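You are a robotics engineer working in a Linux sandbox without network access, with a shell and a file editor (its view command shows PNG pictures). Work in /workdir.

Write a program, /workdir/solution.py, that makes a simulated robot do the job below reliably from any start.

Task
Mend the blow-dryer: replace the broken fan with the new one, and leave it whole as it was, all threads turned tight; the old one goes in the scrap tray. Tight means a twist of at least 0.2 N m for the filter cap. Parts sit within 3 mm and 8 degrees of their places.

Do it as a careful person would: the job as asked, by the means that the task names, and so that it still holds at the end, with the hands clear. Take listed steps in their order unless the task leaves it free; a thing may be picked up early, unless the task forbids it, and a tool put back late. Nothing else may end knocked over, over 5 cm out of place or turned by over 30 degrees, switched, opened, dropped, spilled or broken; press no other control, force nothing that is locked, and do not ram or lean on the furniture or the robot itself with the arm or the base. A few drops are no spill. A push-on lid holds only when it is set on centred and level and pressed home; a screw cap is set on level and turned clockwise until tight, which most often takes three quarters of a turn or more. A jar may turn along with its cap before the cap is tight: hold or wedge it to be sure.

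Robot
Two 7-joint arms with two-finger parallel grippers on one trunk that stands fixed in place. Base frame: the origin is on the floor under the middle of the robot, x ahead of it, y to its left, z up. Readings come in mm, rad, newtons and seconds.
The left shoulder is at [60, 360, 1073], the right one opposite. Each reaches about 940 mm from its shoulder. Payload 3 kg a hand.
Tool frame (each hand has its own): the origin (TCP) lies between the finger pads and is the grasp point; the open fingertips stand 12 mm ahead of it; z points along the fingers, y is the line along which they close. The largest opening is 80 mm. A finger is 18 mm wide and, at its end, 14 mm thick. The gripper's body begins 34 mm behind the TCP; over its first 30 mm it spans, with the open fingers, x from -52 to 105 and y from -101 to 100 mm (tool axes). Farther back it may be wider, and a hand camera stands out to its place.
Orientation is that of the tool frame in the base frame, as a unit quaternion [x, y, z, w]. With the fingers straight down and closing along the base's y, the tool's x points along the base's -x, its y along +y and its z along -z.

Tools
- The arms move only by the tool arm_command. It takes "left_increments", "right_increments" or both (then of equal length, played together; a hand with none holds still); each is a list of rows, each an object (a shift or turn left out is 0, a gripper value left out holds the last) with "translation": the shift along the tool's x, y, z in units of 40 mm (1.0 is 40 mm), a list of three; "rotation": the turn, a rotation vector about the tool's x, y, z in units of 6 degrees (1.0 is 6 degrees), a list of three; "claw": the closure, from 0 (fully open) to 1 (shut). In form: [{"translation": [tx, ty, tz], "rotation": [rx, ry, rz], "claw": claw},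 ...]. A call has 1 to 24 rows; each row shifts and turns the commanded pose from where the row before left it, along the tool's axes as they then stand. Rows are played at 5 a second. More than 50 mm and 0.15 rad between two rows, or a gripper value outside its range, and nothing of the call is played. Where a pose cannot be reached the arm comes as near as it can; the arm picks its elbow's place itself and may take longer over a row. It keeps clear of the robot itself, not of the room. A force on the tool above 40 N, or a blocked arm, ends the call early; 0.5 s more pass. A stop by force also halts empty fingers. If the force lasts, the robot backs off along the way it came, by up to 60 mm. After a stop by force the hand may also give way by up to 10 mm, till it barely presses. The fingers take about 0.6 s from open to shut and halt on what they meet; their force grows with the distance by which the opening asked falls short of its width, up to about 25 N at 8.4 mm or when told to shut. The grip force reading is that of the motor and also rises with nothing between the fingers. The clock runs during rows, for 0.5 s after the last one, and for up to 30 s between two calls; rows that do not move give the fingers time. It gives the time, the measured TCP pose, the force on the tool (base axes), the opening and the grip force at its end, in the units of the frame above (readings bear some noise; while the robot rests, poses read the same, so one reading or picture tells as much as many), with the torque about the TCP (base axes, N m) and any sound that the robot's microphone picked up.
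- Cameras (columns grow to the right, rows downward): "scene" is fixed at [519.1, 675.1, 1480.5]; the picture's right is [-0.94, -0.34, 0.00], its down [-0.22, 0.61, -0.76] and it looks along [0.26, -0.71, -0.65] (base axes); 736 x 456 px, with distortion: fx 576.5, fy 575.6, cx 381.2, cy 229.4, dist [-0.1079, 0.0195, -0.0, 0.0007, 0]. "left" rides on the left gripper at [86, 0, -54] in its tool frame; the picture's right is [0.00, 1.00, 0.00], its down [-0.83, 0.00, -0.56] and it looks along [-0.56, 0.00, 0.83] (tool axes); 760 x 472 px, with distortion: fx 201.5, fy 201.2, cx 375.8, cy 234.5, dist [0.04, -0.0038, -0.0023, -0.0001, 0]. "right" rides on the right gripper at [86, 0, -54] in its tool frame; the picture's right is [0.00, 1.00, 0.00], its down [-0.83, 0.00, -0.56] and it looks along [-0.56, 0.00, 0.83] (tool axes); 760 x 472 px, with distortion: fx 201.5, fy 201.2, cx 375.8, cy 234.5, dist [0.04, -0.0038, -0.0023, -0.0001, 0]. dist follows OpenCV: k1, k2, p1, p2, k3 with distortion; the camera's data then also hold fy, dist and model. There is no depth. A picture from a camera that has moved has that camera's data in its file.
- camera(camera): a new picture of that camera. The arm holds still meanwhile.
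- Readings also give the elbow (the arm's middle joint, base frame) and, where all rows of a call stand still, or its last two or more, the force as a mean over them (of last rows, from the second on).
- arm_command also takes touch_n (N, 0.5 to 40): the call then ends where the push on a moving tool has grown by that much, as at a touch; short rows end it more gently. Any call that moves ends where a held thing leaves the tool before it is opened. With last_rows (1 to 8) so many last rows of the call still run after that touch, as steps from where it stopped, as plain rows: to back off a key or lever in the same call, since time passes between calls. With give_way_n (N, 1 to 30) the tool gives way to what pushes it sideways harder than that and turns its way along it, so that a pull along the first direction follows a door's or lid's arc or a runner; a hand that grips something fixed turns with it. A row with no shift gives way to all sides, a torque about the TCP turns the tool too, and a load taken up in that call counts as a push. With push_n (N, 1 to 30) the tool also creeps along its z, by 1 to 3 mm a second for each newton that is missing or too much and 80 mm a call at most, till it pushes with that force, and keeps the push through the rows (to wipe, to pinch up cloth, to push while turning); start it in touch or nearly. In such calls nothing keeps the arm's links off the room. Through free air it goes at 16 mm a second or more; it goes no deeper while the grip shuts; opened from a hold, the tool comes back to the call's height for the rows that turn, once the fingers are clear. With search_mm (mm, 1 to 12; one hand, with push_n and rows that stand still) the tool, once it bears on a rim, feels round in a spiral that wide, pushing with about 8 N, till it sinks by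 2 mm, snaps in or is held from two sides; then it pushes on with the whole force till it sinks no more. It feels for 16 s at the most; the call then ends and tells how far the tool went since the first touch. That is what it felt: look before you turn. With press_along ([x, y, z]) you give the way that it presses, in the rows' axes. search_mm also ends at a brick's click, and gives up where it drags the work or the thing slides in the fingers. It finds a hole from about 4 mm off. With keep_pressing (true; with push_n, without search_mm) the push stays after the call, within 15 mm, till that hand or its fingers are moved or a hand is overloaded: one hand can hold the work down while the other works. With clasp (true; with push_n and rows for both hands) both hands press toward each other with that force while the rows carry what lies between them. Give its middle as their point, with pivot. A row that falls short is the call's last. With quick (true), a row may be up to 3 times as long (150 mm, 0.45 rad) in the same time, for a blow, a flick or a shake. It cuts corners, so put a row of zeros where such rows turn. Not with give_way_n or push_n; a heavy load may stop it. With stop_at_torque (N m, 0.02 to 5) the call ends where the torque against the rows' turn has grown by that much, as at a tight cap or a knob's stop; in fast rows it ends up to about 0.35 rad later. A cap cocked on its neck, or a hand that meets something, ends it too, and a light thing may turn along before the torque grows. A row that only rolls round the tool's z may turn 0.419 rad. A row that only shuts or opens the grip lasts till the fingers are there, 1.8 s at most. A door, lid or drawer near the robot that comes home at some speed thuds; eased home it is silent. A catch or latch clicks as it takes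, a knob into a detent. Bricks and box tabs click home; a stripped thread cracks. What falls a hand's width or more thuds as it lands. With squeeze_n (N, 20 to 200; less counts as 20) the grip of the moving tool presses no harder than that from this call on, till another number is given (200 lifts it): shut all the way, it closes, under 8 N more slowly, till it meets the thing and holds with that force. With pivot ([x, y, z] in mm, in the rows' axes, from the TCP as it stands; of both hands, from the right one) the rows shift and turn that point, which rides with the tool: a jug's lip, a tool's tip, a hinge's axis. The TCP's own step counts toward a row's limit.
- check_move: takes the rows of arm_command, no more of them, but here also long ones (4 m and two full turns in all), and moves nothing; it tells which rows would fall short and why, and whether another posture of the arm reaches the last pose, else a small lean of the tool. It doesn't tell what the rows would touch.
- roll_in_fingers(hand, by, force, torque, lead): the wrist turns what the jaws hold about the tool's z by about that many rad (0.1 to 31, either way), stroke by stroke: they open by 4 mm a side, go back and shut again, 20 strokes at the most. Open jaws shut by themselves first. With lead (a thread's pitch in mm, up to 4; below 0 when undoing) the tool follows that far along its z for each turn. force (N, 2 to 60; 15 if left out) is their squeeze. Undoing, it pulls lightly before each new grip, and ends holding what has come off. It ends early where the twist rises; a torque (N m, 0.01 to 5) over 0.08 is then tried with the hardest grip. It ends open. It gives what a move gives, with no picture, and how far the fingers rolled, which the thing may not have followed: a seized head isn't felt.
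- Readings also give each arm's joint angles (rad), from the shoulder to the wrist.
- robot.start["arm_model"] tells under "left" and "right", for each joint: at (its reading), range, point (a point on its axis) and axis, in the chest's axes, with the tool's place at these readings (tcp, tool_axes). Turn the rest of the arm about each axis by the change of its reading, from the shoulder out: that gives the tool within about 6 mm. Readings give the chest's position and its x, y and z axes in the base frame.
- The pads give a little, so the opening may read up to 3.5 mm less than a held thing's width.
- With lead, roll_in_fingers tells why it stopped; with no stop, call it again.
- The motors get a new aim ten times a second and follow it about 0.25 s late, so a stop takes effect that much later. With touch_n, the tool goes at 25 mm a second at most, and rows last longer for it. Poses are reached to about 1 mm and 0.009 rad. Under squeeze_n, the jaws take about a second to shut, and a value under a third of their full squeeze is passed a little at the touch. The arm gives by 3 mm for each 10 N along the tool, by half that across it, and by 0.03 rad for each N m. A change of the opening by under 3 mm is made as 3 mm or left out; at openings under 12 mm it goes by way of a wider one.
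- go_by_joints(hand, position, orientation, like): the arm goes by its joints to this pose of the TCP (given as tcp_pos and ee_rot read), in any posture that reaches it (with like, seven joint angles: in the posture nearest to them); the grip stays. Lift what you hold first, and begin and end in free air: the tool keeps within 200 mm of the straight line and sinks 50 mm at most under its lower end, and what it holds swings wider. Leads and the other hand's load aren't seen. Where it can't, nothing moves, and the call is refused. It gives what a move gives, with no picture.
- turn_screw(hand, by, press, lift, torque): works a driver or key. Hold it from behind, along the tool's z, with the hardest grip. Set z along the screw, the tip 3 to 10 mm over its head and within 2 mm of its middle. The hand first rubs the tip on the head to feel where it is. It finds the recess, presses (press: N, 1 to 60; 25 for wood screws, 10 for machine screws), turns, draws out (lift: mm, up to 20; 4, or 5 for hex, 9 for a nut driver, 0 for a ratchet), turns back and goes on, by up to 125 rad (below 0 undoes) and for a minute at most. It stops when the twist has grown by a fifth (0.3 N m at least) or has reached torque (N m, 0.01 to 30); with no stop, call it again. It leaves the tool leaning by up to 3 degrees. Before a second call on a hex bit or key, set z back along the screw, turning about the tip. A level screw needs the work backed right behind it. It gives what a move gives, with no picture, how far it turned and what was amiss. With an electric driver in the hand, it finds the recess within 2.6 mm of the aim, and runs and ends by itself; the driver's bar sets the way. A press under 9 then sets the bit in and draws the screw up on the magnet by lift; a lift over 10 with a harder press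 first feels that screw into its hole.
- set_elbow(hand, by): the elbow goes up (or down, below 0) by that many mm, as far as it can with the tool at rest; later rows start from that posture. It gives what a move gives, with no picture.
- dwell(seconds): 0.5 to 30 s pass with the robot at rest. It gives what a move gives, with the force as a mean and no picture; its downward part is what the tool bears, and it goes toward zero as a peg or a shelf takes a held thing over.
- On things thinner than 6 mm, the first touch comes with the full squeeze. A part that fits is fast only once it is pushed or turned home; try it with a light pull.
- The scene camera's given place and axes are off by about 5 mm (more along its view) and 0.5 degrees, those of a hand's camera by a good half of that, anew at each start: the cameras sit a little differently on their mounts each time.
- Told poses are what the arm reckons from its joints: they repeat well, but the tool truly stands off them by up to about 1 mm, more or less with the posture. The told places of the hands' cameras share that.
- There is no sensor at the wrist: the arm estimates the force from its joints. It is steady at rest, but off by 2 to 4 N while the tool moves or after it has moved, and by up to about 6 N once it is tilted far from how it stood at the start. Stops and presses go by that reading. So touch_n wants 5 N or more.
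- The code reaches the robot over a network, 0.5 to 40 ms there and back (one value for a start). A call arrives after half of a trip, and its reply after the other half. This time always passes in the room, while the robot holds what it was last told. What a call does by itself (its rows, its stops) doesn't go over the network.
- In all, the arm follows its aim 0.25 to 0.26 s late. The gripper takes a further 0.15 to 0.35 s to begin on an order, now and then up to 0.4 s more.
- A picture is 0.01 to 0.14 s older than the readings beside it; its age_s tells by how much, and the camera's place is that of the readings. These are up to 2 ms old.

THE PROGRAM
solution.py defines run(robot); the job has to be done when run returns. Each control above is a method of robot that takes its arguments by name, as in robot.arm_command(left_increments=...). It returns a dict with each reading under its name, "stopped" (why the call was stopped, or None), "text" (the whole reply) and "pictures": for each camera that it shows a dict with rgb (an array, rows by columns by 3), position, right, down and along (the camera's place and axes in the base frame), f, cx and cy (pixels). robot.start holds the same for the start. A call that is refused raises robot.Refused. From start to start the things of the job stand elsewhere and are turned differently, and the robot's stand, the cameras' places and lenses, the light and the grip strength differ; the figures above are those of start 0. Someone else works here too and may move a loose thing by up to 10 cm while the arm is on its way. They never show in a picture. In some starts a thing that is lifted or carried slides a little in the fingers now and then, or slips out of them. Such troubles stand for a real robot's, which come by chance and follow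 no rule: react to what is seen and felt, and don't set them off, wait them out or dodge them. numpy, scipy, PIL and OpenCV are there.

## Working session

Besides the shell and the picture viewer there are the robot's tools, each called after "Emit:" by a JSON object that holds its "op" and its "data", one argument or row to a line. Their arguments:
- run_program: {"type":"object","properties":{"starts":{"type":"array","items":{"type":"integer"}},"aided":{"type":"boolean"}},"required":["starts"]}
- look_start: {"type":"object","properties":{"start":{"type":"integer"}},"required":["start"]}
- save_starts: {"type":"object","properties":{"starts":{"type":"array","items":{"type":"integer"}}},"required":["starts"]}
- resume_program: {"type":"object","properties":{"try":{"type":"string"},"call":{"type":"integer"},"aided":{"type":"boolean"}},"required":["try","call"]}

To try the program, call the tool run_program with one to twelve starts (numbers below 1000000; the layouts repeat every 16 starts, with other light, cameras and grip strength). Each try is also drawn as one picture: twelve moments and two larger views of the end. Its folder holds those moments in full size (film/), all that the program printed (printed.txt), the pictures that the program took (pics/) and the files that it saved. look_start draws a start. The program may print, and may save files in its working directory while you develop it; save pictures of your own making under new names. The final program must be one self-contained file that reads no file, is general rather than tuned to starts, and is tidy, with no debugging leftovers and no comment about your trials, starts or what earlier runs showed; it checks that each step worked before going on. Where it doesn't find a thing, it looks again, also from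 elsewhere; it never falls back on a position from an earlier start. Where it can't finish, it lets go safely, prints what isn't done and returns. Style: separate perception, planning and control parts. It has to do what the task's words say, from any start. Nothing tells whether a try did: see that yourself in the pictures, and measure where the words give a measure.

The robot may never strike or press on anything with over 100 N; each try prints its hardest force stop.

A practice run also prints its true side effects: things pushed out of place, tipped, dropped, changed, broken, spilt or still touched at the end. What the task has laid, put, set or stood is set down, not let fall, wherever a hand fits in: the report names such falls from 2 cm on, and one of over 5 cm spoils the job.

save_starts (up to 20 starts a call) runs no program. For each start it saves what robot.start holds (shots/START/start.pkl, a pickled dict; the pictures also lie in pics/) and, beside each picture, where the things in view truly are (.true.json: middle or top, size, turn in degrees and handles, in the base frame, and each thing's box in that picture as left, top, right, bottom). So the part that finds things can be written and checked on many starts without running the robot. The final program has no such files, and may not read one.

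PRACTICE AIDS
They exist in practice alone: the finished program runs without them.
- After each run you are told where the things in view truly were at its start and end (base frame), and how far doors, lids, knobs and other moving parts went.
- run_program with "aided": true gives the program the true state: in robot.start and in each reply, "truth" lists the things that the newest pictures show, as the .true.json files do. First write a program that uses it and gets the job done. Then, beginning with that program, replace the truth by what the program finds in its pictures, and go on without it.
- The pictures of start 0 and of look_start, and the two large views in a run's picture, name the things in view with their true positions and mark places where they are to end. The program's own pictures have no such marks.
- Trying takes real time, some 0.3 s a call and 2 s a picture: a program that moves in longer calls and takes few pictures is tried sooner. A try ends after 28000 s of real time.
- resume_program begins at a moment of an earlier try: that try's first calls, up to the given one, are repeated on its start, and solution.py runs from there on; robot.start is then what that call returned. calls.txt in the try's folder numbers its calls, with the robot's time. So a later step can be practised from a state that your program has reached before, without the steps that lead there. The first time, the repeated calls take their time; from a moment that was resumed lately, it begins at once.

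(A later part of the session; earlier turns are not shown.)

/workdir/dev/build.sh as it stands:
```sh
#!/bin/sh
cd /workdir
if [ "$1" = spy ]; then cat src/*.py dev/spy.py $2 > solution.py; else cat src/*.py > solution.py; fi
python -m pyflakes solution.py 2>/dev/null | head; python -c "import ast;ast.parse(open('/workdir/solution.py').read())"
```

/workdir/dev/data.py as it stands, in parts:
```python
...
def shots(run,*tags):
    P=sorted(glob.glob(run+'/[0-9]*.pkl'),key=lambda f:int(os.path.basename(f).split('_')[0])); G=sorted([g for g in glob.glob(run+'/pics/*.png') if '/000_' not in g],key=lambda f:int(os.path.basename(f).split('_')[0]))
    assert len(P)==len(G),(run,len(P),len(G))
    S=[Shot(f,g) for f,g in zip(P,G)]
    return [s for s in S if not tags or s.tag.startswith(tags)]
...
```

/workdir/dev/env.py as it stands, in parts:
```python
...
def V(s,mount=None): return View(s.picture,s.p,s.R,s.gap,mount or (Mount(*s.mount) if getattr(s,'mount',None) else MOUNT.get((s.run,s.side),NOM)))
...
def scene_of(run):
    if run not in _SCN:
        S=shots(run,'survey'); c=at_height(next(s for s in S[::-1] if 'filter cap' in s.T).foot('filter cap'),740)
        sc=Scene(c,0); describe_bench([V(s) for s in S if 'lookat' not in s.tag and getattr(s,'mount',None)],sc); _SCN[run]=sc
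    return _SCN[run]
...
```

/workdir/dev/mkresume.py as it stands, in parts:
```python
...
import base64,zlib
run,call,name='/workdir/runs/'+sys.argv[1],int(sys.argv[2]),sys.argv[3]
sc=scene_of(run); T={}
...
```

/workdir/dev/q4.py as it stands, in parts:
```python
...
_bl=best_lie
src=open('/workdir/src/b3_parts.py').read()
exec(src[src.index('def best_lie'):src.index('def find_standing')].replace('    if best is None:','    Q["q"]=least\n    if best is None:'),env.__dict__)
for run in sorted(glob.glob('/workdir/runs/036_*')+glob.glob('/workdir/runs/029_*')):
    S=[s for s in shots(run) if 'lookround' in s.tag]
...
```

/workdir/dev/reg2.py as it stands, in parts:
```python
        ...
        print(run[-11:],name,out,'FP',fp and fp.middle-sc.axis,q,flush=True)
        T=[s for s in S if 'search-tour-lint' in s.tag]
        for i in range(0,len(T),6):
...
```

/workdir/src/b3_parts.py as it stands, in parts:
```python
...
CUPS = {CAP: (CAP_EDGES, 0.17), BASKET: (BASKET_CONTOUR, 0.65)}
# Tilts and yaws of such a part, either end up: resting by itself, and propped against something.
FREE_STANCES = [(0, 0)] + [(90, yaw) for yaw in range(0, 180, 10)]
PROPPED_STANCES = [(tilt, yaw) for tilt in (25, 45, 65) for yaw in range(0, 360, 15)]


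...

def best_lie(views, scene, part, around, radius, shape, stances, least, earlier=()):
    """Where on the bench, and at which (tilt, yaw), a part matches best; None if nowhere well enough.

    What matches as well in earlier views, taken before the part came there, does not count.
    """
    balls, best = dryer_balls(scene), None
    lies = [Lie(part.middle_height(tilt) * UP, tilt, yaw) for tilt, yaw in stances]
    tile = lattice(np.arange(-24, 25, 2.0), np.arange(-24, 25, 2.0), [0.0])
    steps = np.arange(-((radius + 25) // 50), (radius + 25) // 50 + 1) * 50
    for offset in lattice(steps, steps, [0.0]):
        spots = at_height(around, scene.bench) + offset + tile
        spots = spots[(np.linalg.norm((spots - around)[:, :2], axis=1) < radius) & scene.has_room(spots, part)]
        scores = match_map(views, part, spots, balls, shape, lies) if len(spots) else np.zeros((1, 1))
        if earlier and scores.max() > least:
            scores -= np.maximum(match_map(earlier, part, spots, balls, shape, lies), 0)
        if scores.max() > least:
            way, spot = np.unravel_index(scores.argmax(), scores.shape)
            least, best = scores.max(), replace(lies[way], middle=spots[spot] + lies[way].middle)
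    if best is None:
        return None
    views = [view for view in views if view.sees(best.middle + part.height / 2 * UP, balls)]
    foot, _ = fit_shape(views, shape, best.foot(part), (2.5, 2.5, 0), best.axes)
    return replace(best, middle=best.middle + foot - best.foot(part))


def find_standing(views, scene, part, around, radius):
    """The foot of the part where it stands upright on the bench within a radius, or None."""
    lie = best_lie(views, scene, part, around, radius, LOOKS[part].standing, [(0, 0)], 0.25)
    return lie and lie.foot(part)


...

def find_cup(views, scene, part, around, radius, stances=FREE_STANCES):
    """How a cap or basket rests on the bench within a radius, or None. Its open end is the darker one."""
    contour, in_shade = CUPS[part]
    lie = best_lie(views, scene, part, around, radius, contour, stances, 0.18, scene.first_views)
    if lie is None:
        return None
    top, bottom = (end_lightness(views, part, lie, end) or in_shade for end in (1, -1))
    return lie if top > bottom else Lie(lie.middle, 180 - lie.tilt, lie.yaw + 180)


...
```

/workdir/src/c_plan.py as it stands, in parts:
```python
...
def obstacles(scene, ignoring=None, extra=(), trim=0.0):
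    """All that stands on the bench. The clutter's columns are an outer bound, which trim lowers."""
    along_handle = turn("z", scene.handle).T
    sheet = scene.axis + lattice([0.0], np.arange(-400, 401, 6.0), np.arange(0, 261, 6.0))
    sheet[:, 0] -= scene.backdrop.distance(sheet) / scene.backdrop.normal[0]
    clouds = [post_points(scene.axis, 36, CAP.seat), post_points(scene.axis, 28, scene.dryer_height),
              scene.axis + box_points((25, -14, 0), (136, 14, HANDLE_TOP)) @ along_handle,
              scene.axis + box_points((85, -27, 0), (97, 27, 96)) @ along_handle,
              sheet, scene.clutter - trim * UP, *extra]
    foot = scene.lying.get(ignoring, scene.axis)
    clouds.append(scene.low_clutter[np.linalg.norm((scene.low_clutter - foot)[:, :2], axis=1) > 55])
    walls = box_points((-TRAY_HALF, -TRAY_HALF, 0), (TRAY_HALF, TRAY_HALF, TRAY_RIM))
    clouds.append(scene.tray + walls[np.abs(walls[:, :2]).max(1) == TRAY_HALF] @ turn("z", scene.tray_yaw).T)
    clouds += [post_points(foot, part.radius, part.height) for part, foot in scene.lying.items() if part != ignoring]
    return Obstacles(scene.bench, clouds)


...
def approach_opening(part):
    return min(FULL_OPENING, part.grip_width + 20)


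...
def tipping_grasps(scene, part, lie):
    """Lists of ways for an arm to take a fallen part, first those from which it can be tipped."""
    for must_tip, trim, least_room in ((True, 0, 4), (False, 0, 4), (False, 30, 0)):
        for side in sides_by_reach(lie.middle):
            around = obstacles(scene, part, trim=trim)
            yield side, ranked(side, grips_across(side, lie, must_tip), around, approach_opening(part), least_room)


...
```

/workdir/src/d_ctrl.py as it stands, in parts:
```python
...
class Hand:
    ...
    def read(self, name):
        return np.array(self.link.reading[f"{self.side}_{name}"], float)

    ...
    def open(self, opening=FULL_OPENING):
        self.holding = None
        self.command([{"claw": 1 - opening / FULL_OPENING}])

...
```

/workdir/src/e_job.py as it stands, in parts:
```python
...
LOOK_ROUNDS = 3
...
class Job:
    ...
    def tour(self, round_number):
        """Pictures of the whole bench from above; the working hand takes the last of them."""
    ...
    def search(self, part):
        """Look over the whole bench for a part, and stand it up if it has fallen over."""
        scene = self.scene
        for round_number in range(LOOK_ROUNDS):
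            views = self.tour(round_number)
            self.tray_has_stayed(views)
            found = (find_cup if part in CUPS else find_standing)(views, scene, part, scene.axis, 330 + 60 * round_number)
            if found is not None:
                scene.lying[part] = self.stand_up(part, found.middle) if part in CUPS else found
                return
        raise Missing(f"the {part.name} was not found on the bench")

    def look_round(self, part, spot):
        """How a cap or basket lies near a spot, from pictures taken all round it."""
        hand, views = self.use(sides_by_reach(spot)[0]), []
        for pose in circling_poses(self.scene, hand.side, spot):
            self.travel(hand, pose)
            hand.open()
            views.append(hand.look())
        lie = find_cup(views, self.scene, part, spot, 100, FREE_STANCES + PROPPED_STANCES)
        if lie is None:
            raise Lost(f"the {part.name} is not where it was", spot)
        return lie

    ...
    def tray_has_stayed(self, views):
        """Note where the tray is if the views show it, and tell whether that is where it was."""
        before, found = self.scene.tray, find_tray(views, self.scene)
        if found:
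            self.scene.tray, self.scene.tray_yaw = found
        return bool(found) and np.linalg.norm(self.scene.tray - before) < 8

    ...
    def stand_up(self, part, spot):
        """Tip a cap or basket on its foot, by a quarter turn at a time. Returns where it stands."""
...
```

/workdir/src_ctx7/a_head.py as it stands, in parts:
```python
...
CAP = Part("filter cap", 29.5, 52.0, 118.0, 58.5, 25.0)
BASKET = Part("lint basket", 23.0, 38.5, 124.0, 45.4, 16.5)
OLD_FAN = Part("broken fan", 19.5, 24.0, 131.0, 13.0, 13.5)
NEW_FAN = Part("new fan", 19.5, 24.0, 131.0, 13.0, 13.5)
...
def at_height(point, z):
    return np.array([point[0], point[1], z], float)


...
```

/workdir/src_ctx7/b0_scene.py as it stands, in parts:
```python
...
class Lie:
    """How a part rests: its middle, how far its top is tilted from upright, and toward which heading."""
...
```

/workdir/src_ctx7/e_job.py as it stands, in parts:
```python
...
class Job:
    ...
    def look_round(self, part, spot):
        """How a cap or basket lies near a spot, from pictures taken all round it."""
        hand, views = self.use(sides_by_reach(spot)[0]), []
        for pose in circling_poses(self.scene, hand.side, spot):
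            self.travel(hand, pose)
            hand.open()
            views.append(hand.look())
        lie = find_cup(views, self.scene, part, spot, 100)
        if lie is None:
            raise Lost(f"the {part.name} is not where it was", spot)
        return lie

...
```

```bash
cd /workdir; python - <<'E'
def sub(f,a,b):
    s=open(f).read(); assert s.count(a)==1,(f,a,s.count(a)); open(f,'w').write(s.replace(a,b))
sub('src/c_plan.py','''    foot = scene.lying.get(ignoring, scene.axis)
    clouds.append(scene.low_clutter[np.linalg.norm((scene.low_clutter - foot)[:, :2], axis=1) > 55])
''','''    apart = np.linalg.norm((scene.low_clutter - scene.lying.get(ignoring, scene.axis))[:, :2], axis=1)
    clouds.append(scene.low_clutter[apart > (approach_opening(ignoring) / 2 + 38 if ignoring else 0)])
''')
E
cut -c1-200 runs/038_start10/log.txt | grep -v find_tray | sed -n '49,70p' | grep -v "   |"; grep find_cup runs/038_start15/log.txt | tail -4 | cut -c1-200
cat > dev/q6.py <<'E'
from env import *
import time,env
Q={}; env.Q=Q
src=open('/workdir/src/b3_parts.py').read()
exec(src[src.index('def best_lie'):src.index('def find_standing')].replace('    if best is None:','    Q["q"]=least\n    if best is None:'),env.__dict__)
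for run in ('038_start8','038_start4','038_start15'):
    run='/workdir/runs/'+run; sc=scene_of(run); sc.fitted=[OLD_FAN]
    S=[s for s in shots(run) if 'search-tour-lint' in s.tag][-18:]
    for r in range(3):
      for st in (FREE_STANCES,FREE_STANCES+PROPPED_STANCES):
        t0=time.time(); print(run[-7:],r,len(st),find_cup([V(s) for s in S[6*r:6*r+6]],sc,BASKET,sc.axis,330+60*r,st),round(float(Q['q']),2),round(time.time()-t0,1))
run='/workdir/runs/038_start12'; sc=scene_of(run); sc.fitted=[OLD_FAN]
lie=Lie(np.array([654,285,766.]),180,180); sc.lying[CAP]=at_height(lie.middle,740)
for i,(side,p) in enumerate(tipping_grasps(sc,CAP,lie)):
    if p: break
print(i,side,p[:2])
E
cd dev; python q6.py
```

```text
259 THROW filter cap
260 TROUBLE thrown
276 find_cup filter cap Lie(middle=array([644.4,  46.5, 769.7]), tilt=90, yaw=190) TRUE {'name': 'filter cap', 'centre': [642.0, 47.0, 770.0], 'size': [59.0, 59.0, 52.0], 'yaw': 102.0, 'tilt': 90, 'fo
289 find_cup filter cap Lie(middle=array([643.3,  47.2, 769.7]), tilt=90, yaw=190) TRUE {'name': 'filter cap', 'centre': [642.0, 47.0, 770.0], 'size': [59.0, 59.0, 52.0], 'yaw': 102.0, 'tilt': 90, 'fo
290 plan_grasp filter cap -> ('left', Pose(point=array([642.6,  47.1, 777.7]), yaw=np.int64(-170), lean=-5))
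300 first_reachable left a bare spot -> Pose(point=array([647.3, -68.2, 777.7]), yaw=-160, lean=-5)
300 carry filter cap 98 0.0s
319 find_cup filter cap Lie(middle=array([651.1, -69.6, 769.7]), tilt=90, yaw=200) TRUE {'name': 'filter cap', 'centre': [649.0, -70.0, 770.0], 'size': [59.0, 59.0, 52.0], 'yaw': 112.0, 'tilt': 90, 'f
320 plan_grasp filter cap -> ('right', Pose(point=array([645.8, -71.5, 775.3]), yaw=np.int64(200), lean=-45))
327 first_reachable right a bare spot -> Pose(point=array([644.6, -87.4, 782. ]), yaw=-10, lean=25)
327 carry filter cap 142 0.0s
345 find_cup filter cap Lie(middle=array([628.9, -90.4, 766.2]), tilt=0, yaw=0) TRUE {'name': 'filter cap', 'centre': [629.0, -90.0, 766.0], 'size': [59.0, 59.0, 52.0], 'yaw': -172.0, 'tilt': 0, 'foot
346 END 0
393 find_cup lint basket None TRUTH [ 622. -279.    0.] tilt 180 q 0.29 6.6s
408 find_cup lint basket None TRUTH [ 622. -279.    0.] tilt 180 q 0.30 3.3s
422 find_cup lint basket Lie(middle=array([ 662.3, -113.8,  762.2]), tilt=90, yaw=110) TRUE {'name': 'lint basket', 'centre': [622.0, -279.0, 19.0], 'size': [46.0, 46.0, 38.0], 'yaw': 59.0, 'tilt': 18
435 find_cup lint basket None TRUTH [ 622. -279.    0.] tilt 180 q 0.25 7.6s
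_start8 0 19 None 0.18 2.8
_start8 0 91 Lie(middle=array([633.1 ,  97.29, 767.17]), tilt=155, yaw=480) 0.21 11.1
_start8 1 19 None 0.18 3.5
_start8 1 91 Lie(middle=array([632.9 ,  97.74, 767.17]), tilt=155, yaw=480) 0.19 15.0
_start8 2 19 None 0.18 4.7
_start8 2 91 Lie(middle=array([632.87,  97.15, 767.17]), tilt=155, yaw=480) 0.24 18.2
_start4 0 19 None 0.18 2.8
_start4 0 91 None 0.18 10.3
_start4 1 19 None 0.18 3.7
_start4 1 91 None 0.18 14.9
_start4 2 19 None 0.18 4.6
_start4 2 91 None 0.18 18.3
start15 0 19 Lie(middle=array([ 663.48, -113.59,  759.25]), tilt=0, yaw=0) 0.19 3.2
start15 0 91 Lie(middle=array([ 663.48, -113.59,  759.25]), tilt=0, yaw=0) 0.19 13.0
start15 1 19 None 0.18 3.9
start15 1 91 None 0.18 16.7
start15 2 19 Lie(middle=array([ 663.5 , -111.32,  763.  ]), tilt=90, yaw=100) 0.19 5.5
start15 2 91 Lie(middle=array([658.71, -98.18, 768.98]), tilt=65, yaw=270) 0.19 20.3
0 left [Pose(point=array([654.  , 278.45, 770.59]), yaw=np.int64(-90), lean=-55), Pose(point=array([654.  , 279.34, 771.66]), yaw=np.int64(-90), lean=-45)]
```

```bash
cd /workdir; python - <<'E'
def sub(f,a,b):
    s=open(f).read(); assert s.count(a)==1,(f,a,s.count(a)); open(f,'w').write(s.replace(a,b))
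sub('src/b3_parts.py','''# Tilts and yaws of such a part, either end up: resting by itself, and propped against something.
FREE_STANCES = [(0, 0)] + [(90, yaw) for yaw in range(0, 180, 10)]
PROPPED_STANCES = [(tilt, yaw) for tilt in (25, 45, 65) for yaw in range(0, 360, 15)]
''','''# Tilts and yaws of such a part, either end up: standing, lying, and propped against something.
CUP_STANCES = ([(0, 0)] + [(90, yaw) for yaw in range(0, 180, 10)]
               + [(tilt, yaw) for tilt in (25, 45, 65) for yaw in range(0, 360, 15)])
''')
sub('src/b3_parts.py','radius, stances=FREE_STANCES):','radius):')
sub('src/b3_parts.py','contour, stances, 0.18','contour, CUP_STANCES, 0.18')
sub('src/e_job.py','spot, 100, FREE_STANCES + PROPPED_STANCES)','spot, 100)')
sub('src/e_job.py','''        """Look over the whole bench for a part, and stand it up if it has fallen over."""
        scene = self.scene
        for round_number in range(LOOK_ROUNDS):
            views = self.tour(round_number)
            self.tray_has_stayed(views)
            found = (find_cup if part in CUPS else find_standing)(views, scene, part, scene.axis, 330 + 60 * round_number)
            if found is not None:
                scene.lying[part] = self.stand_up(part, found.middle) if part in CUPS else found
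                return
''','''        """Look over the whole bench for a part and for what it may have hit, and stand it up if it has fallen."""
        scene = self.scene
        for round_number in range(LOOK_ROUNDS):
            views = self.tour(round_number)
            self.tray_has_stayed(views)
            for other, before in scene.lying.items():
                foot = find_standing(views, scene, other, before, 150)
                scene.lying[other] = before if foot is None else foot
            finder, radius = (find_cup, 420) if part in CUPS else (find_standing, 330)
            found = finder(views, scene, part, scene.axis, radius)
            if found is not None:
                scene.lying[part] = self.stand_up(part, found.middle) if part in CUPS else found
                return
''')
E
dev/build.sh; python dev/lint.py
cat > dev/q7.py <<'E'
from env import *
import time
n=0
for run in sorted(glob.glob('/workdir/runs/03[68]_*')+glob.glob('/workdir/runs/029_*')):
    S=[s for s in shots(run) if 'search-tour' in s.tag]
    if not S: continue
    sc=scene_of(run); sc.fitted=[OLD_FAN]
    for i in range(0,min(len(S),12),6):
        g=S[i:i+6]; vs=[V(s) for s in g]; T={}
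        for s in g: T.update(s.T)
        out=[]
        for part in (CAP,BASKET,NEW_FAN,OLD_FAN):
            t=T.get(part.name)
            if not t or t['centre'][2]>800 or t['centre'][2]<700: continue
            c=np.array(t['centre'])
            if part.name.split()[0] in g[0].tag:
                if part in CUPS:
                    t0=time.time(); l=find_cup(vs,sc,part,sc.axis,420); out.append(f"*{part.name[:4]} {l and round(float(np.linalg.norm((l.middle-c)[:2])))} {time.time()-t0:.0f}s")
            else:
                f=find_standing(vs,sc,part,c+(20,20,0),150); out.append(f"{part.name[:4]} {None if f is None else round(float(np.linalg.norm((f-c)[:2])))}")
        print(run[14:],g[0].call,out,flush=True)
E
cd dev; timeout 570 python q7.py
```

```text
unused numpy 12
undefined set()
long [] lines 1677
029_start1 184 ['filt 2', '*lint 2 24s', 'brok 1']
029_start1 281 ['filt 1', '*lint 1 25s', 'brok 1']
029_start2 89 ['filt 1', '*lint 1 34s', 'new  1']
029_start2 195 ['filt 1', '*lint 2 35s', 'brok 4']
029_start4 51 ['*filt 0 28s', 'new  1']
029_start5 64 ['filt 2', '*lint 2 19s', 'new  2']
029_start6 45 ['*filt 1 29s', 'new  1']
029_start6 227 ['*filt 2 30s', 'brok 4']
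029_start7 46 ['*filt 1 29s', 'new  0']
029_start8 207 ['*filt 0 26s', 'brok 2']
029_start9 135 ['filt 0', 'lint 1', 'brok 2']
029_start9 229 ['*filt 0 24s', 'brok 2']
036_start10 68 ['filt 0', '*lint 2 14s', 'new  1']
036_start10 96 ['filt 1', '*lint 4 13s', 'new  1']
036_start11 86 ['*filt 1 30s', 'lint 2', 'new  2']
036_start11 189 ['filt 1', '*lint 2 12s', 'new  2']
036_start13 88 ['*filt 3 24s', 'lint 3', 'new  1']
036_start13 187 ['filt 1', '*lint 2 13s', 'new  1']
036_start15 85 ['*filt 1 26s', 'lint 1', 'new  1']
036_start15 208 ['filt 1', '*lint 2 21s', 'new  1']
036_start3 87 ['lint 1', 'new  1']
036_start3 101 ['lint 1', 'new  1']
036_start6 86 ['lint 1', 'new  1']
036_start6 100 ['lint 1', 'new  1']
038_start1 90 ['*filt 2 28s', 'lint 1', 'new  3']
038_start1 132 ['filt 2', '*lint 2 25s', 'new  3']
```

```bash
cd /workdir; dev/build.sh; cp solution.py dev/clean_v2.py; md5sum solution.py; grep -n "open(\|pickle\|truth\|Spy" solution.py | grep -v "\.open(\|def open"
```

```text
af356aca31d4ddd660f6a4ed91110e20  solution.py
```

Emit:
{"op": "run_program", "data": {
  "starts": [49,50,51,52,53,54,55,56,57,58,59,60],
  "aided": false
}}

```text
start 49: the program ran to its end; ended at 439 s after 235 calls; force stops 0; side effects: none; picture: runs/039_start49/film.png
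truly, at the start (base frame, mm): new fan middle [709.0, 174.0, 752.0], turned -117.0 degrees; filter cap middle [728.0, 12.0, 884.0], turned -25.0 degrees; scrap tray top [758.0, -118.0, 744.0], turned -90.0 degrees; little funnel middle [703.0, -216.0, 762.0], turned -90.0 degrees; little pot middle [613.0, -256.0, 753.0], turned -90.0 degrees; blow-dryer body middle [750.0, 58.0, 813.0], turned -25.0 degrees; square lotion bottle middle [708.0, -283.0, 779.0], turned -82.0 degrees; cord inlet middle [596.0, 255.0, 750.0], turned -90.0 degrees; top shell middle [730.0, 298.0, 763.0], turned -90.0 degrees; capacitor middle [588.0, 335.0, 750.0], turned -90.0 degrees; square shampoo bottle middle [788.0, -216.0, 779.0], turned -82.0 degrees; little pot middle [613.0, -336.0, 753.0], turned -90.0 degrees; scrap tray middle [758.0, -118.0, 753.0], turned -90.0 degrees; square spray bottle middle [788.0, -283.0, 779.0], turned -82.0 degrees; cold shot button middle [666.0, 406.0, 750.0], turned -90.0 degrees; switch block middle [596.0, 407.0, 750.0], turned -90.0 degrees
truly, at the end (base frame, mm): lint basket middle [728.0, 13.0, 883.0], turned -25.0 degrees; filter cap middle [728.0, 12.0, 884.0], turned -15.0 degrees; broken fan middle [754.0, -118.0, 756.0], turned -115.0 degrees; scrap tray top [759.0, -118.0, 744.0], turned -90.0 degrees; capacitor middle [588.0, 335.0, 750.0], turned -90.0 degrees; little pot middle [613.0, -336.0, 753.0], turned -90.0 degrees; cord inlet middle [596.0, 255.0, 750.0], turned -90.0 degrees; little pot middle [613.0, -256.0, 753.0], turned -90.0 degrees; pot lid middle [613.0, -506.0, 746.0], turned -90.0 degrees; cold shot button middle [666.0, 406.0, 750.0], turned -90.0 degrees; square lotion bottle middle [708.0, -283.0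, 779.0], turned -82.0 degrees; bottom shell middle [690.0, 493.0, 771.0], turned -90.0 degrees; kit caddy middle [738.0, -421.0, 754.0], turned -90.0 degrees; little funnel middle [703.0, -216.0, 762.0], turned -90.0 degrees; top shell middle [730.0, 298.0, 763.0], turned -90.0 degrees; bottle cap middle [708.0, -556.0, 748.0], turned -90.0 degrees
Trying again, because the fingers did not get hold of the filter cap.
The blow-dryer is mended.

start 50: the program ran to its end; ended at 452 s after 243 calls; force stops 0; side effects: none; picture: runs/039_start50/film.png
truly, at the start (base frame, mm): lint basket middle [728.0, 62.0, 883.0], turned -25.0 degrees; new fan middle [791.0, 228.0, 752.0], turned -83.0 degrees; filter cap middle [728.0, 62.0, 884.0], turned -25.0 degrees; scrap tray top [758.0, -68.0, 744.0], turned -90.0 degrees; cord inlet middle [596.0, 305.0, 750.0], turned -90.0 degrees; capacitor middle [588.0, 385.0, 750.0], turned -90.0 degrees; little pot middle [613.0, -206.0, 753.0], turned -90.0 degrees; little funnel middle [703.0, -166.0, 762.0], turned -90.0 degrees; switch block middle [596.0, 457.0, 750.0], turned -90.0 degrees; top shell middle [730.0, 348.0, 763.0], turned -90.0 degrees; square lotion bottle middle [708.0, -233.0, 779.0], turned -82.0 degrees; cold shot button middle [666.0, 457.0, 750.0], turned -90.0 degrees; little pot middle [613.0, -286.0, 753.0], turned -90.0 degrees; blow-dryer body middle [750.0, 108.0, 813.0], turned -25.0 degrees
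truly, at the end (base frame, mm): lint basket middle [728.0, 63.0, 883.0], turned -25.0 degrees; filter cap middle [728.0, 63.0, 884.0], turned -37.0 degrees; broken fan middle [758.0, -68.0, 756.0], turned -115.0 degrees; scrap tray top [760.0, -68.0, 744.0], turned -90.0 degrees; capacitor middle [588.0, 385.0, 750.0], turned -90.0 degrees; cord inlet middle [596.0, 305.0, 750.0], turned -90.0 degrees; switch block middle [596.0, 457.0, 750.0], turned -90.0 degrees; pot lid middle [613.0, -456.0, 746.0], turned -90.0 degrees; little pot middle [613.0, -286.0, 753.0], turned -90.0 degrees; cold shot button middle [666.0, 457.0, 750.0], turned -90.0 degrees; little pot middle [613.0, -206.0, 753.0], turned -90.0 degrees; square lotion bottle middle [708.0, -233.0, 779.0], turned -82.0 degrees; kit caddy middle [738.0, -371.0, 754.0], turned -90.0 degrees; bottle cap middle [708.0, -506.0, 748.0], turned -90.0 degrees; top shell middle [730.0, 348.0, 763.0], turned -90.0 degrees; bottom shell middle [690.0, 543.0, 771.0], turned -90.0 degrees
Trying again, because the filter cap slipped out of the fingers.
The blow-dryer is mended.

start 51: the program ran to its end; ended at 445 s after 252 calls; force stops 0; side effects: none; picture: runs/039_start51/film.png
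truly, at the start (base frame, mm): new fan middle [680.0, 129.0, 752.0], turned -111.0 degrees; filter cap middle [778.0, 12.0, 884.0], turned -25.0 degrees; scrap tray top [808.0, -118.0, 744.0], turned -90.0 degrees; cord inlet middle [646.0, 255.0, 750.0], turned -90.0 degrees; capacitor middle [638.0, 335.0, 750.0], turned -90.0 degrees; little pot middle [663.0, -256.0, 753.0], turned -90.0 degrees
truly, at the end (base frame, mm): lint basket middle [778.0, 12.0, 883.0], turned -23.0 degrees; filter cap middle [778.0, 13.0, 884.0], turned -26.0 degrees; broken fan middle [807.0, -116.0, 756.0], turned -115.0 degrees; scrap tray top [808.0, -118.0, 744.0], turned -90.0 degrees; capacitor middle [638.0, 335.0, 750.0], turned -90.0 degrees; switch block middle [646.0, 407.0, 750.0], turned -90.0 degrees; little pot middle [663.0, -336.0, 753.0], turned -90.0 degrees; cord inlet middle [646.0, 255.0, 750.0], turned -90.0 degrees; little pot middle [663.0, -256.0, 753.0], turned -90.0 degrees; pot lid middle [663.0, -506.0, 746.0], turned -90.0 degrees; cold shot button middle [716.0, 407.0, 750.0], turned -90.0 degrees; square lotion bottle middle [758.0, -283.0, 779.0], turned -82.0 degrees; bottom shell middle [740.0, 493.0, 771.0], turned -90.0 degrees; little funnel middle [753.0, -216.0, 762.0], turned -90.0 degrees; kit caddy middle [788.0, -421.0, 754.0], turned -90.0 degrees; top shell middle [780.0, 298.0, 763.0], turned -90.0 degrees
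Trying again, because the fingers met something on the way to the filter cap.
The blow-dryer is mended.

start 52: the program ran to its end; ended at 353 s after 195 calls; force stops 0; side effects: none; picture: runs/039_start52/film.png
truly, at the start (base frame, mm): lint basket middle [728.0, -38.0, 883.0], turned -25.0 degrees; new fan middle [594.0, 69.0, 752.0], turned -91.0 degrees; filter cap middle [728.0, -38.0, 884.0], turned -25.0 degrees; scrap tray top [758.0, -168.0, 744.0], turned -90.0 degrees; little pot middle [613.0, -386.0, 753.0], turned -90.0 degrees; little pot middle [613.0, -306.0, 753.0], turned -90.0 degrees; square lotion bottle middle [708.0, -333.0, 779.0], turned -82.0 degrees; little funnel middle [703.0, -266.0, 762.0], turned -90.0 degrees; cord inlet middle [596.0, 205.0, 750.0], turned -90.0 degrees; capacitor middle [588.0, 285.0, 750.0], turned -90.0 degrees; square spray bottle middle [788.0, -333.0, 779.0], turned -82.0 degrees; square shampoo bottle middle [788.0, -266.0, 779.0], turned -82.0 degrees; kit caddy middle [738.0, -471.0, 754.0], turned -90.0 degrees; switch block middle [596.0, 357.0, 750.0], turned -90.0 degrees; pot lid middle [613.0, -556.0, 746.0], turned -90.0 degrees; cold shot button middle [666.0, 357.0, 750.0], turned -90.0 degrees
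truly, at the end (base frame, mm): lint basket middle [728.0, -38.0, 883.0], turned -24.0 degrees; new fan middle [729.0, -39.0, 883.0], turned -91.0 degrees; filter cap middle [729.0, -39.0, 884.0], turned 154.0 degrees; broken fan middle [754.0, -168.0, 756.0], turned -126.0 degrees; scrap tray top [759.0, -168.0, 744.0], turned -90.0 degrees; switch block middle [596.0, 357.0, 750.0], turned -90.0 degrees; little pot middle [613.0, -386.0, 753.0], turned -90.0 degrees; capacitor middle [588.0, 285.0, 750.0], turned -90.0 degrees; little pot middle [613.0, -306.0, 753.0], turned -90.0 degrees; cold shot button middle [666.0, 357.0, 750.0], turned -90.0 degrees; square lotion bottle middle [708.0, -333.0, 779.0], turned -82.0 degrees; cord inlet middle [596.0, 205.0, 750.0], turned -90.0 degrees; bottom shell middle [690.0, 443.0, 771.0], turned -90.0 degrees; pot lid middle [613.0, -556.0, 746.0], turned -90.0 degrees; little funnel middle [703.0, -266.0, 762.0], turned -90.0 degrees; mouth grille middle [682.0, 570.0, 761.0], turned 0.0 degrees
The blow-dryer is mended.

start 53: the program ran to its end; ended at 352 s after 204 calls; force stops 0; side effects: none; picture: runs/039_start53/film.png
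truly, at the start (base frame, mm): new fan middle [646.0, 103.0, 752.0], turned -80.0 degrees; filter cap middle [778.0, 62.0, 884.0], turned -25.0 degrees; scrap tray top [808.0, -68.0, 744.0], turned -90.0 degrees; cord inlet middle [646.0, 305.0, 750.0], turned -90.0 degrees; capacitor middle [638.0, 385.0, 750.0], turned -90.0 degrees; blow-dryer body middle [800.0, 108.0, 813.0], turned -25.0 degrees; switch block middle [646.0, 456.0, 750.0], turned -90.0 degrees; top shell middle [780.0, 348.0, 763.0], turned -90.0 degrees; little pot middle [663.0, -206.0, 753.0], turned -90.0 degrees; cold shot button middle [716.0, 456.0, 750.0], turned -90.0 degrees; little pot middle [663.0, -286.0, 753.0], turned -90.0 degrees; square lotion bottle middle [758.0, -233.0, 779.0], turned -82.0 degrees; little funnel middle [753.0, -166.0, 762.0], turned -90.0 degrees
truly, at the end (base frame, mm): lint basket middle [778.0, 63.0, 883.0], turned -24.0 degrees; filter cap middle [779.0, 62.0, 884.0], turned -26.0 degrees; broken fan middle [790.0, -66.0, 756.0], turned -114.0 degrees; scrap tray top [810.0, -68.0, 744.0], turned -90.0 degrees; capacitor middle [638.0, 385.0, 750.0], turned -90.0 degrees; cord inlet middle [646.0, 305.0, 750.0], turned -90.0 degrees; pot lid middle [663.0, -456.0, 746.0], turned -90.0 degrees; little pot middle [663.0, -286.0, 753.0], turned -90.0 degrees; cold shot button middle [716.0, 456.0, 750.0], turned -90.0 degrees; little pot middle [663.0, -206.0, 753.0], turned -90.0 degrees; square lotion bottle middle [758.0, -233.0, 779.0], turned -82.0 degrees; kit caddy middle [788.0, -371.0, 754.0], turned -90.0 degrees; bottle cap middle [758.0, -506.0, 748.0], turned -90.0 degrees; bottom shell middle [740.0, 543.0, 771.0], turned -90.0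 degrees; top shell middle [780.0, 348.0, 763.0], turned -90.0 degrees; little funnel middle [753.0, -166.0, 762.0], turned -90.0 degrees
The blow-dryer is mended.

start 54: the program ran to its end; ended at 585 s after 324 calls; force stops 0; side effects: none; picture: runs/039_start54/film.png
truly, at the start (base frame, mm): lint basket middle [728.0, 12.0, 883.0], turned -25.0 degrees; new fan middle [574.0, 135.0, 752.0], turned -119.0 degrees; filter cap middle [728.0, 12.0, 884.0], turned -25.0 degrees; scrap tray top [758.0, -118.0, 744.0], turned -90.0 degrees; square lotion bottle middle [708.0, -283.0, 779.0], turned -82.0 degrees; little pot middle [613.0, -256.0, 753.0], turned -90.0 degrees; little funnel middle [703.0, -216.0, 762.0], turned -90.0 degrees; little pot middle [613.0, -336.0, 753.0], turned -90.0 degrees; cord inlet middle [596.0, 255.0, 750.0], turned -90.0 degrees; capacitor middle [588.0, 335.0, 750.0], turned -90.0 degrees; square spray bottle middle [788.0, -283.0, 779.0], turned -82.0 degrees; square shampoo bottle middle [788.0, -216.0, 779.0], turned -82.0 degrees; kit caddy middle [738.0, -421.0, 754.0], turned -90.0 degrees; switch block middle [596.0, 407.0, 750.0], turned -90.0 degrees; pot lid middle [613.0, -506.0, 746.0], turned -90.0 degrees; cold shot button middle [666.0, 406.0, 750.0], turned -90.0 degrees
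truly, at the end (base frame, mm): lint basket middle [727.0, 13.0, 883.0], turned -80.0 degrees; filter cap middle [728.0, 13.0, 884.0], turned 7.0 degrees; broken fan middle [752.0, -116.0, 756.0], turned -114.0 degrees; scrap tray top [759.0, -118.0, 744.0], turned -90.0 degrees; capacitor middle [588.0, 335.0, 750.0], turned -90.0 degrees; switch block middle [596.0, 407.0, 750.0], turned -90.0 degrees; little pot middle [613.0, -336.0, 753.0], turned -90.0 degrees; cord inlet middle [596.0, 255.0, 750.0], turned -90.0 degrees; little pot middle [613.0, -256.0, 753.0], turned -90.0 degrees; cold shot button middle [666.0, 406.0, 750.0], turned -90.0 degrees; pot lid middle [613.0, -506.0, 746.0], turned -90.0 degrees; square lotion bottle middle [708.0, -283.0, 779.0], turned -82.0 degrees; bottom shell middle [690.0, 493.0, 771.0], turned -90.0 degrees; little funnel middle [703.0, -216.0, 762.0], turned -90.0 degrees; kit caddy middle [738.0, -421.0, 754.0], turned -90.0 degrees; top shell middle [730.0, 298.0, 763.0], turned -90.0 degrees
Trying again, because the lint basket slipped out of the fingers.
The blow-dryer is mended.

start 55: the program ran to its end; ended at 357 s after 203 calls; force stops 0; side effects: none; picture: runs/039_start55/film.png
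truly, at the start (base frame, mm): lint basket middle [728.0, 12.0, 883.0], turned -25.0 degrees; new fan middle [739.0, 185.0, 752.0], turned -92.0 degrees; filter cap middle [728.0, 12.0, 884.0], turned -25.0 degrees; scrap tray top [758.0, -118.0, 744.0], turned -90.0 degrees; cord inlet middle [596.0, 255.0, 750.0], turned -90.0 degrees; capacitor middle [588.0, 335.0, 750.0], turned -90.0 degrees; blow-dryer body middle [750.0, 58.0, 813.0], turned -25.0 degrees; little funnel middle [703.0, -216.0, 762.0], turned -90.0 degrees; square lotion bottle middle [708.0, -283.0, 779.0], turned -82.0 degrees; top shell middle [730.0, 298.0, 763.0], turned -90.0 degrees; little pot middle [613.0, -256.0, 753.0], turned -90.0 degrees; switch block middle [596.0, 407.0, 750.0], turned -90.0 degrees; square shampoo bottle middle [788.0, -216.0, 779.0], turned -82.0 degrees; cold shot button middle [666.0, 406.0, 750.0], turned -90.0 degrees; little pot middle [613.0, -336.0, 753.0], turned -90.0 degrees; square spray bottle middle [788.0, -283.0, 779.0], turned -82.0 degrees
truly, at the end (base frame, mm): lint basket middle [727.0, 12.0, 883.0], turned -25.0 degrees; filter cap middle [727.0, 12.0, 884.0], turned -26.0 degrees; broken fan middle [755.0, -117.0, 756.0], turned -105.0 degrees; scrap tray top [759.0, -118.0, 744.0], turned -90.0 degrees; capacitor middle [588.0, 335.0, 750.0], turned -90.0 degrees; switch block middle [596.0, 407.0, 750.0], turned -90.0 degrees; little pot middle [613.0, -336.0, 753.0], turned -90.0 degrees; cord inlet middle [596.0, 255.0, 750.0], turned -90.0 degrees; little pot middle [613.0, -256.0, 753.0], turned -90.0 degrees; pot lid middle [613.0, -506.0, 746.0], turned -90.0 degrees; cold shot button middle [666.0, 406.0, 750.0],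 turned -90.0 degrees; square lotion bottle middle [708.0, -283.0, 779.0], turned -82.0 degrees; bottom shell middle [690.0, 493.0, 771.0], turned -90.0 degrees; kit caddy middle [738.0, -421.0, 754.0], turned -90.0 degrees; little funnel middle [703.0, -216.0, 762.0], turned -90.0 degrees; top shell middle [730.0, 298.0, 763.0], turned -90.0 degrees
The blow-dryer is mended.

start 56: the program ran to its end; ended at 448 s after 282 calls; force stops 0; side effects: none; picture: runs/039_start56/film.png
truly, at the start (base frame, mm): new fan middle [618.0, 129.0, 752.0], turned -77.0 degrees; filter cap middle [728.0, 12.0, 884.0], turned -25.0 degrees; scrap tray top [758.0, -118.0, 744.0], turned -90.0 degrees; cord inlet middle [596.0, 255.0, 750.0], turned -90.0 degrees; capacitor middle [588.0, 335.0, 750.0], turned -90.0 degrees; switch block middle [596.0, 407.0, 750.0], turned -90.0 degrees; little pot middle [613.0, -256.0, 753.0], turned -90.0 degrees; cold shot button middle [666.0, 406.0, 750.0], turned -90.0 degrees; little funnel middle [703.0, -216.0, 762.0], turned -90.0 degrees; top shell middle [730.0, 298.0, 763.0], turned -90.0 degrees; square lotion bottle middle [708.0, -283.0, 779.0], turned -82.0 degrees; blow-dryer body middle [750.0, 58.0, 813.0], turned -25.0 degrees; little pot middle [613.0, -336.0, 753.0], turned -90.0 degrees; scrap tray middle [758.0, -118.0, 753.0], turned -90.0 degrees; square shampoo bottle middle [788.0, -216.0, 779.0], turned -82.0 degrees
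truly, at the end (base frame, mm): lint basket middle [728.0, 12.0, 883.0], turned -24.0 degrees; filter cap middle [729.0, 12.0, 884.0], turned 45.0 degrees; broken fan middle [755.0, -118.0, 756.0], turned -115.0 degrees; scrap tray top [758.0, -118.0, 744.0], turned -90.0 degrees; capacitor middle [588.0, 335.0, 750.0], turned -90.0 degrees; switch block middle [596.0, 407.0, 750.0], turned -90.0 degrees; little pot middle [613.0, -336.0, 753.0], turned -90.0 degrees; cord inlet middle [596.0, 255.0, 750.0], turned -90.0 degrees; little pot middle [613.0, -256.0, 753.0], turned -90.0 degrees; pot lid middle [613.0, -506.0, 746.0], turned -90.0 degrees; cold shot button middle [666.0, 406.0, 750.0], turned -90.0 degrees; square lotion bottle middle [708.0, -283.0, 779.0], turned -82.0 degrees; bottom shell middle [690.0, 493.0, 771.0], turned -90.0 degrees; little funnel middle [703.0, -216.0, 762.0], turned -90.0 degrees; kit caddy middle [738.0, -421.0, 754.0], turned -90.0 degrees; top shell middle [730.0, 298.0, 763.0], turned -90.0 degrees
Trying again, because the filter cap slipped out of the fingers.
Trying again, because the lint basket slipped out of the fingers.
Trying again, because the lint basket slipped out of the fingers.
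The blow-dryer is mended.

start 57: the program ran to its end; ended at 375 s after 215 calls; force stops 0; side effects: none; picture: runs/039_start57/film.png
truly, at the start (base frame, mm): new fan middle [645.0, 60.0, 752.0], turned -91.0 degrees; filter cap middle [728.0, 12.0, 884.0], turned -25.0 degrees; scrap tray top [758.0, -118.0, 744.0], turned -90.0 degrees; cord inlet middle [596.0, 255.0, 750.0], turned -90.0 degrees; square lotion bottle middle [708.0, -283.0, 779.0], turned -82.0 degrees; little pot middle [613.0, -256.0, 753.0], turned -90.0 degrees; capacitor middle [588.0, 335.0, 750.0], turned -90.0 degrees; little pot middle [613.0, -336.0, 753.0], turned -90.0 degrees; little funnel middle [703.0, -216.0, 762.0], turned -90.0 degrees; switch block middle [596.0, 407.0, 750.0], turned -90.0 degrees; square spray bottle middle [788.0, -283.0, 779.0], turned -82.0 degrees; square shampoo bottle middle [788.0, -216.0, 779.0], turned -82.0 degrees; cold shot button middle [666.0, 407.0, 750.0], turned -90.0 degrees; kit caddy middle [738.0, -421.0, 754.0], turned -90.0 degrees; pot lid middle [613.0, -506.0, 746.0], turned -90.0 degrees; top shell middle [730.0, 298.0, 763.0], turned -90.0 degrees
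truly, at the end (base frame, mm): lint basket middle [728.0, 13.0, 883.0], turned -25.0 degrees; filter cap middle [728.0, 13.0, 884.0], turned -29.0 degrees; broken fan middle [752.0, -115.0, 756.0], turned -115.0 degrees; scrap tray top [760.0, -118.0, 744.0], turned -90.0 degrees; capacitor middle [588.0, 335.0, 750.0], turned -90.0 degrees; little pot middle [613.0, -336.0, 753.0], turned -90.0 degrees; cord inlet middle [596.0, 255.0, 750.0], turned -90.0 degrees; little pot middle [613.0, -256.0, 753.0], turned -90.0 degrees; cold shot button middle [666.0, 407.0, 750.0], turned -90.0 degrees; pot lid middle [613.0, -506.0, 746.0], turned -90.0 degrees; square lotion bottle middle [708.0, -283.0, 779.0], turned -82.0 degrees; bottom shell middle [690.0, 493.0, 771.0], turned -90.0 degrees; little funnel middle [703.0, -216.0, 762.0], turned -90.0 degrees; kit caddy middle [738.0, -421.0, 754.0], turned -90.0 degrees; top shell middle [730.0, 298.0, 763.0], turned -90.0 degrees; bottle cap middle [708.0, -556.0, 748.0], turned -90.0 degrees
The blow-dryer is mended.

start 58: the program ran to its end; ended at 378 s after 214 calls; force stops 0; side effects: none; picture: runs/039_start58/film.png
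truly, at the start (base frame, mm): new fan middle [687.0, -10.0, 752.0], turned -83.0 degrees; filter cap middle [778.0, -88.0, 884.0], turned -25.0 degrees; scrap tray top [808.0, -218.0, 744.0], turned -90.0 degrees; cord inlet middle [646.0, 155.0, 750.0], turned -90.0 degrees; capacitor middle [638.0, 235.0, 750.0], turned -90.0 degrees; switch block middle [646.0, 306.0, 750.0], turned -90.0 degrees; little pot middle [663.0, -356.0, 753.0], turned -90.0 degrees
truly, at the end (base frame, mm): new fan middle [779.0, -89.0, 883.0], turned -93.0 degrees; filter cap middle [779.0, -89.0, 884.0], turned 156.0 degrees; broken fan middle [804.0, -216.0, 756.0], turned -116.0 degrees; scrap tray top [809.0, -218.0, 744.0], turned -90.0 degrees; switch block middle [646.0, 306.0, 750.0], turned -90.0 degrees; little pot middle [663.0, -356.0, 753.0], turned -90.0 degrees; little pot middle [663.0, -436.0, 753.0], turned -90.0 degrees; capacitor middle [638.0, 235.0, 750.0], turned -90.0 degrees; cold shot button middle [716.0, 306.0, 750.0], turned -90.0 degrees; square lotion bottle middle [758.0, -383.0, 779.0], turned -82.0 degrees; bottom shell middle [740.0, 393.0, 771.0], turned -90.0 degrees; little funnel middle [753.0, -316.0, 762.0], turned -90.0 degrees; mouth grille middle [732.0, 520.0, 761.0], turned 0.0 degrees; cord inlet middle [646.0, 155.0, 750.0], turned -90.0 degrees; pot lid middle [663.0, -606.0, 746.0], turned -90.0 degrees; intake screen middle [732.0, 600.0, 764.0], turned 0.0 degrees
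The blow-dryer is mended.

start 59: the program ran to its end; ended at 358 s after 206 calls; force stops 0; side effects: none; picture: runs/039_start59/film.png
truly, at the start (base frame, mm): new fan middle [670.0, 233.0, 752.0], turned -92.0 degrees; filter cap middle [728.0, 62.0, 884.0], turned -25.0 degrees; scrap tray top [614.0, 75.0, 744.0], turned -7.0 degrees; little pot middle [613.0, -206.0, 753.0], turned -90.0 degrees; little funnel middle [703.0, -166.0, 762.0], turned -90.0 degrees; square lotion bottle middle [708.0, -233.0, 779.0], turned -82.0 degrees; little pot middle [613.0, -286.0, 753.0], turned -90.0 degrees; square shampoo bottle middle [788.0, -166.0, 779.0], turned -82.0 degrees; square spray bottle middle [788.0, -233.0, 779.0], turned -82.0 degrees; cord inlet middle [596.0, 305.0, 750.0], turned -90.0 degrees; capacitor middle [588.0, 385.0, 750.0], turned -90.0 degrees; blow-dryer body middle [750.0, 108.0, 813.0], turned -25.0 degrees; kit caddy middle [738.0, -371.0, 754.0], turned -90.0 degrees; switch block middle [596.0, 457.0, 750.0], turned -90.0 degrees; scrap tray middle [614.0, 75.0, 753.0], turned -7.0 degrees; pot lid middle [613.0, -456.0, 746.0], turned -90.0 degrees
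truly, at the end (base frame, mm): lint basket middle [728.0, 63.0, 883.0], turned -26.0 degrees; filter cap middle [728.0, 62.0, 884.0], turned -27.0 degrees; broken fan middle [614.0, 74.0, 756.0], turned -96.0 degrees; scrap tray top [615.0, 75.0, 744.0], turned -7.0 degrees; capacitor middle [588.0, 385.0, 750.0], turned -90.0 degrees; cord inlet middle [596.0, 305.0, 750.0], turned -90.0 degrees; switch block middle [596.0, 457.0, 750.0], turned -90.0 degrees; pot lid middle [613.0, -456.0, 746.0], turned -90.0 degrees; little pot middle [613.0, -286.0, 753.0], turned -90.0 degrees; cold shot button middle [666.0, 456.0, 750.0], turned -90.0 degrees; little pot middle [613.0, -206.0, 753.0], turned -90.0 degrees; square lotion bottle middle [708.0, -233.0, 779.0], turned -82.0 degrees; kit caddy middle [738.0, -371.0, 754.0], turned -90.0 degrees; top shell middle [730.0, 348.0, 763.0], turned -90.0 degrees; bottle cap middle [708.0, -506.0, 748.0], turned -90.0 degrees; bottom shell middle [690.0, 543.0, 771.0], turned -90.0 degrees
The blow-dryer is mended.

start 60: the program ran to its end; ended at 366 s after 208 calls; force stops 0; side effects: none; picture: runs/039_start60/film.png
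truly, at the start (base frame, mm): new fan middle [631.0, 63.0, 752.0], turned -57.0 degrees; filter cap middle [778.0, 62.0, 884.0], turned -25.0 degrees; scrap tray top [808.0, -68.0, 744.0], turned -90.0 degrees; little pot middle [663.0, -206.0, 753.0], turned -90.0 degrees; cord inlet middle [646.0, 305.0, 750.0], turned -90.0 degrees; little pot middle [663.0, -286.0, 753.0], turned -90.0 degrees; square lotion bottle middle [758.0, -233.0, 779.0], turned -82.0 degrees; little funnel middle [753.0, -166.0, 762.0], turned -90.0 degrees; capacitor middle [638.0, 385.0, 750.0], turned -90.0 degrees
truly, at the end (base frame, mm): lint basket middle [778.0, 63.0, 883.0], turned -25.0 degrees; filter cap middle [778.0, 63.0, 884.0], turned -27.0 degrees; broken fan middle [806.0, -68.0, 756.0], turned -113.0 degrees; scrap tray top [812.0, -68.0, 744.0], turned -90.0 degrees; capacitor middle [638.0, 385.0, 750.0], turned -90.0 degrees; cord inlet middle [646.0, 305.0, 750.0], turned -90.0 degrees; pot lid middle [663.0, -456.0, 746.0], turned -90.0 degrees; little pot middle [663.0, -286.0, 753.0], turned -90.0 degrees; cold shot button middle [716.0, 457.0, 750.0], turned -90.0 degrees; little pot middle [663.0, -206.0, 753.0], turned -90.0 degrees; square lotion bottle middle [758.0, -233.0, 779.0], turned -82.0 degrees; kit caddy middle [788.0, -371.0, 754.0], turned -90.0 degrees; bottle cap middle [758.0, -506.0, 748.0], turned -90.0 degrees; bottom shell middle [740.0, 543.0, 771.0], turned -90.0 degrees; top shell middle [780.0, 348.0, 763.0], turned -90.0 degrees; little funnel middle [753.0, -166.0, 762.0], turned -90.0 degrees
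The blow-dryer is mended.
```

```bash
cd /workdir
for s in 49 51; do echo == $s; ls runs/039_start$s/pics/*.png | xargs -n1 basename | tr '\n' ' '; echo; done; awk '{print $1,$2,$4}' runs/039_start51/calls.txt | sed -n '165,200p' | tr '\n' ';'; echo;  awk '{print $1,$2,$4}' runs/039_start49/calls.txt | sed -n '165,200p' | tr '\n' ';'
```

```text
== 49
000_left.png 000_right.png 000_scene.png 005_left.png 006_right.png 010_right.png 012_right.png 014_right.png 018_left.png 020_left.png 023_left.png 026_left.png 030_left.png 034_left.png 037_left.png 053_left.png 057_left.png 060_left.png 074_left.png 078_left.png 081_left.png 105_right.png 108_right.png 114_right.png 115_right.png 120_left.png 123_left.png 127_left.png 130_left.png 138_left.png 155_left.png 158_left.png 161_left.png 164_left.png 173_left.png 182_left.png 185_left.png 188_left.png 192_left.png 203_right.png 205_right.png 207_right.png 210_left.png 212_left.png 214_left.png 218_left.png 221_left.png 224_left.png 227_left.png 231_left.png 234_left.png 246_left.png 259_left.png 262_left.png 
== 51
000_left.png 000_right.png 000_scene.png 005_left.png 006_right.png 010_right.png 012_right.png 014_right.png 018_left.png 021_left.png 023_left.png 027_left.png 030_left.png 034_left.png 037_left.png 057_left.png 061_left.png 064_left.png 081_left.png 084_left.png 088_left.png 112_right.png 114_right.png 121_right.png 122_right.png 127_left.png 130_left.png 133_left.png 137_left.png 146_left.png 167_left.png 170_left.png 173_left.png 176_left.png 188_left.png 200_left.png 203_left.png 206_left.png 209_left.png 222_right.png 225_right.png 227_right.png 230_left.png 232_left.png 234_left.png 238_left.png 241_left.png 244_left.png 247_left.png 251_left.png 254_left.png 265_left.png 278_left.png 281_left.png 
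165 258.4 camera;166 259.6 arm_command;167 260.3 arm_command;168 261.0 arm_command;169 261.7 arm_command;170 262.4 arm_command;171 265.8 arm_command;172 266.9 arm_command;173 268.2 arm_command;174 271.3 arm_command;175 272.4 arm_command;176 272.4 camera;177 274.9 arm_command;178 275.6 arm_command;179 275.6 camera;180 276.2 check_move;181 277.6 arm_command;182 277.6 camera;183 278.4 arm_command;184 279.7 arm_command;185 279.7 camera;186 280.5 arm_command;187 281.2 arm_command;188 281.9 arm_command;189 282.6 arm_command;190 283.3 arm_command;191 284.0 arm_command;192 285.5 arm_command;193 287.2 arm_command;194 288.6 arm_command;195 291.5 arm_command;196 294.4 arm_command;197 294.4 camera;198 295.9 arm_command;199 295.9 camera;200 297.2 arm_command;
165 267.0 arm_command;166 267.0 camera;167 267.8 arm_command;168 269.1 arm_command;169 269.1 camera;170 269.9 arm_command;171 270.6 arm_command;172 272.8 arm_command;173 274.5 arm_command;174 276.0 arm_command;175 277.7 arm_command;176 278.4 arm_command;177 280.7 arm_command;178 283.5 arm_command;179 283.5 camera;180 285.0 arm_command;181 285.0 camera;182 286.5 arm_command;183 286.5 camera;184 289.4 arm_command;185 291.9 arm_command;186 291.9 camera;187 293.4 arm_command;188 293.4 camera;189 294.9 arm_command;190 294.9 camera;191 327.6 arm_command;192 328.4 arm_command;193 328.4 camera;194 331.9 arm_command;195 332.6 arm_command;196 332.6 camera;197 336.6 arm_command;198 337.3 arm_command;199 337.3 camera;200 341.1 arm_command;
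```

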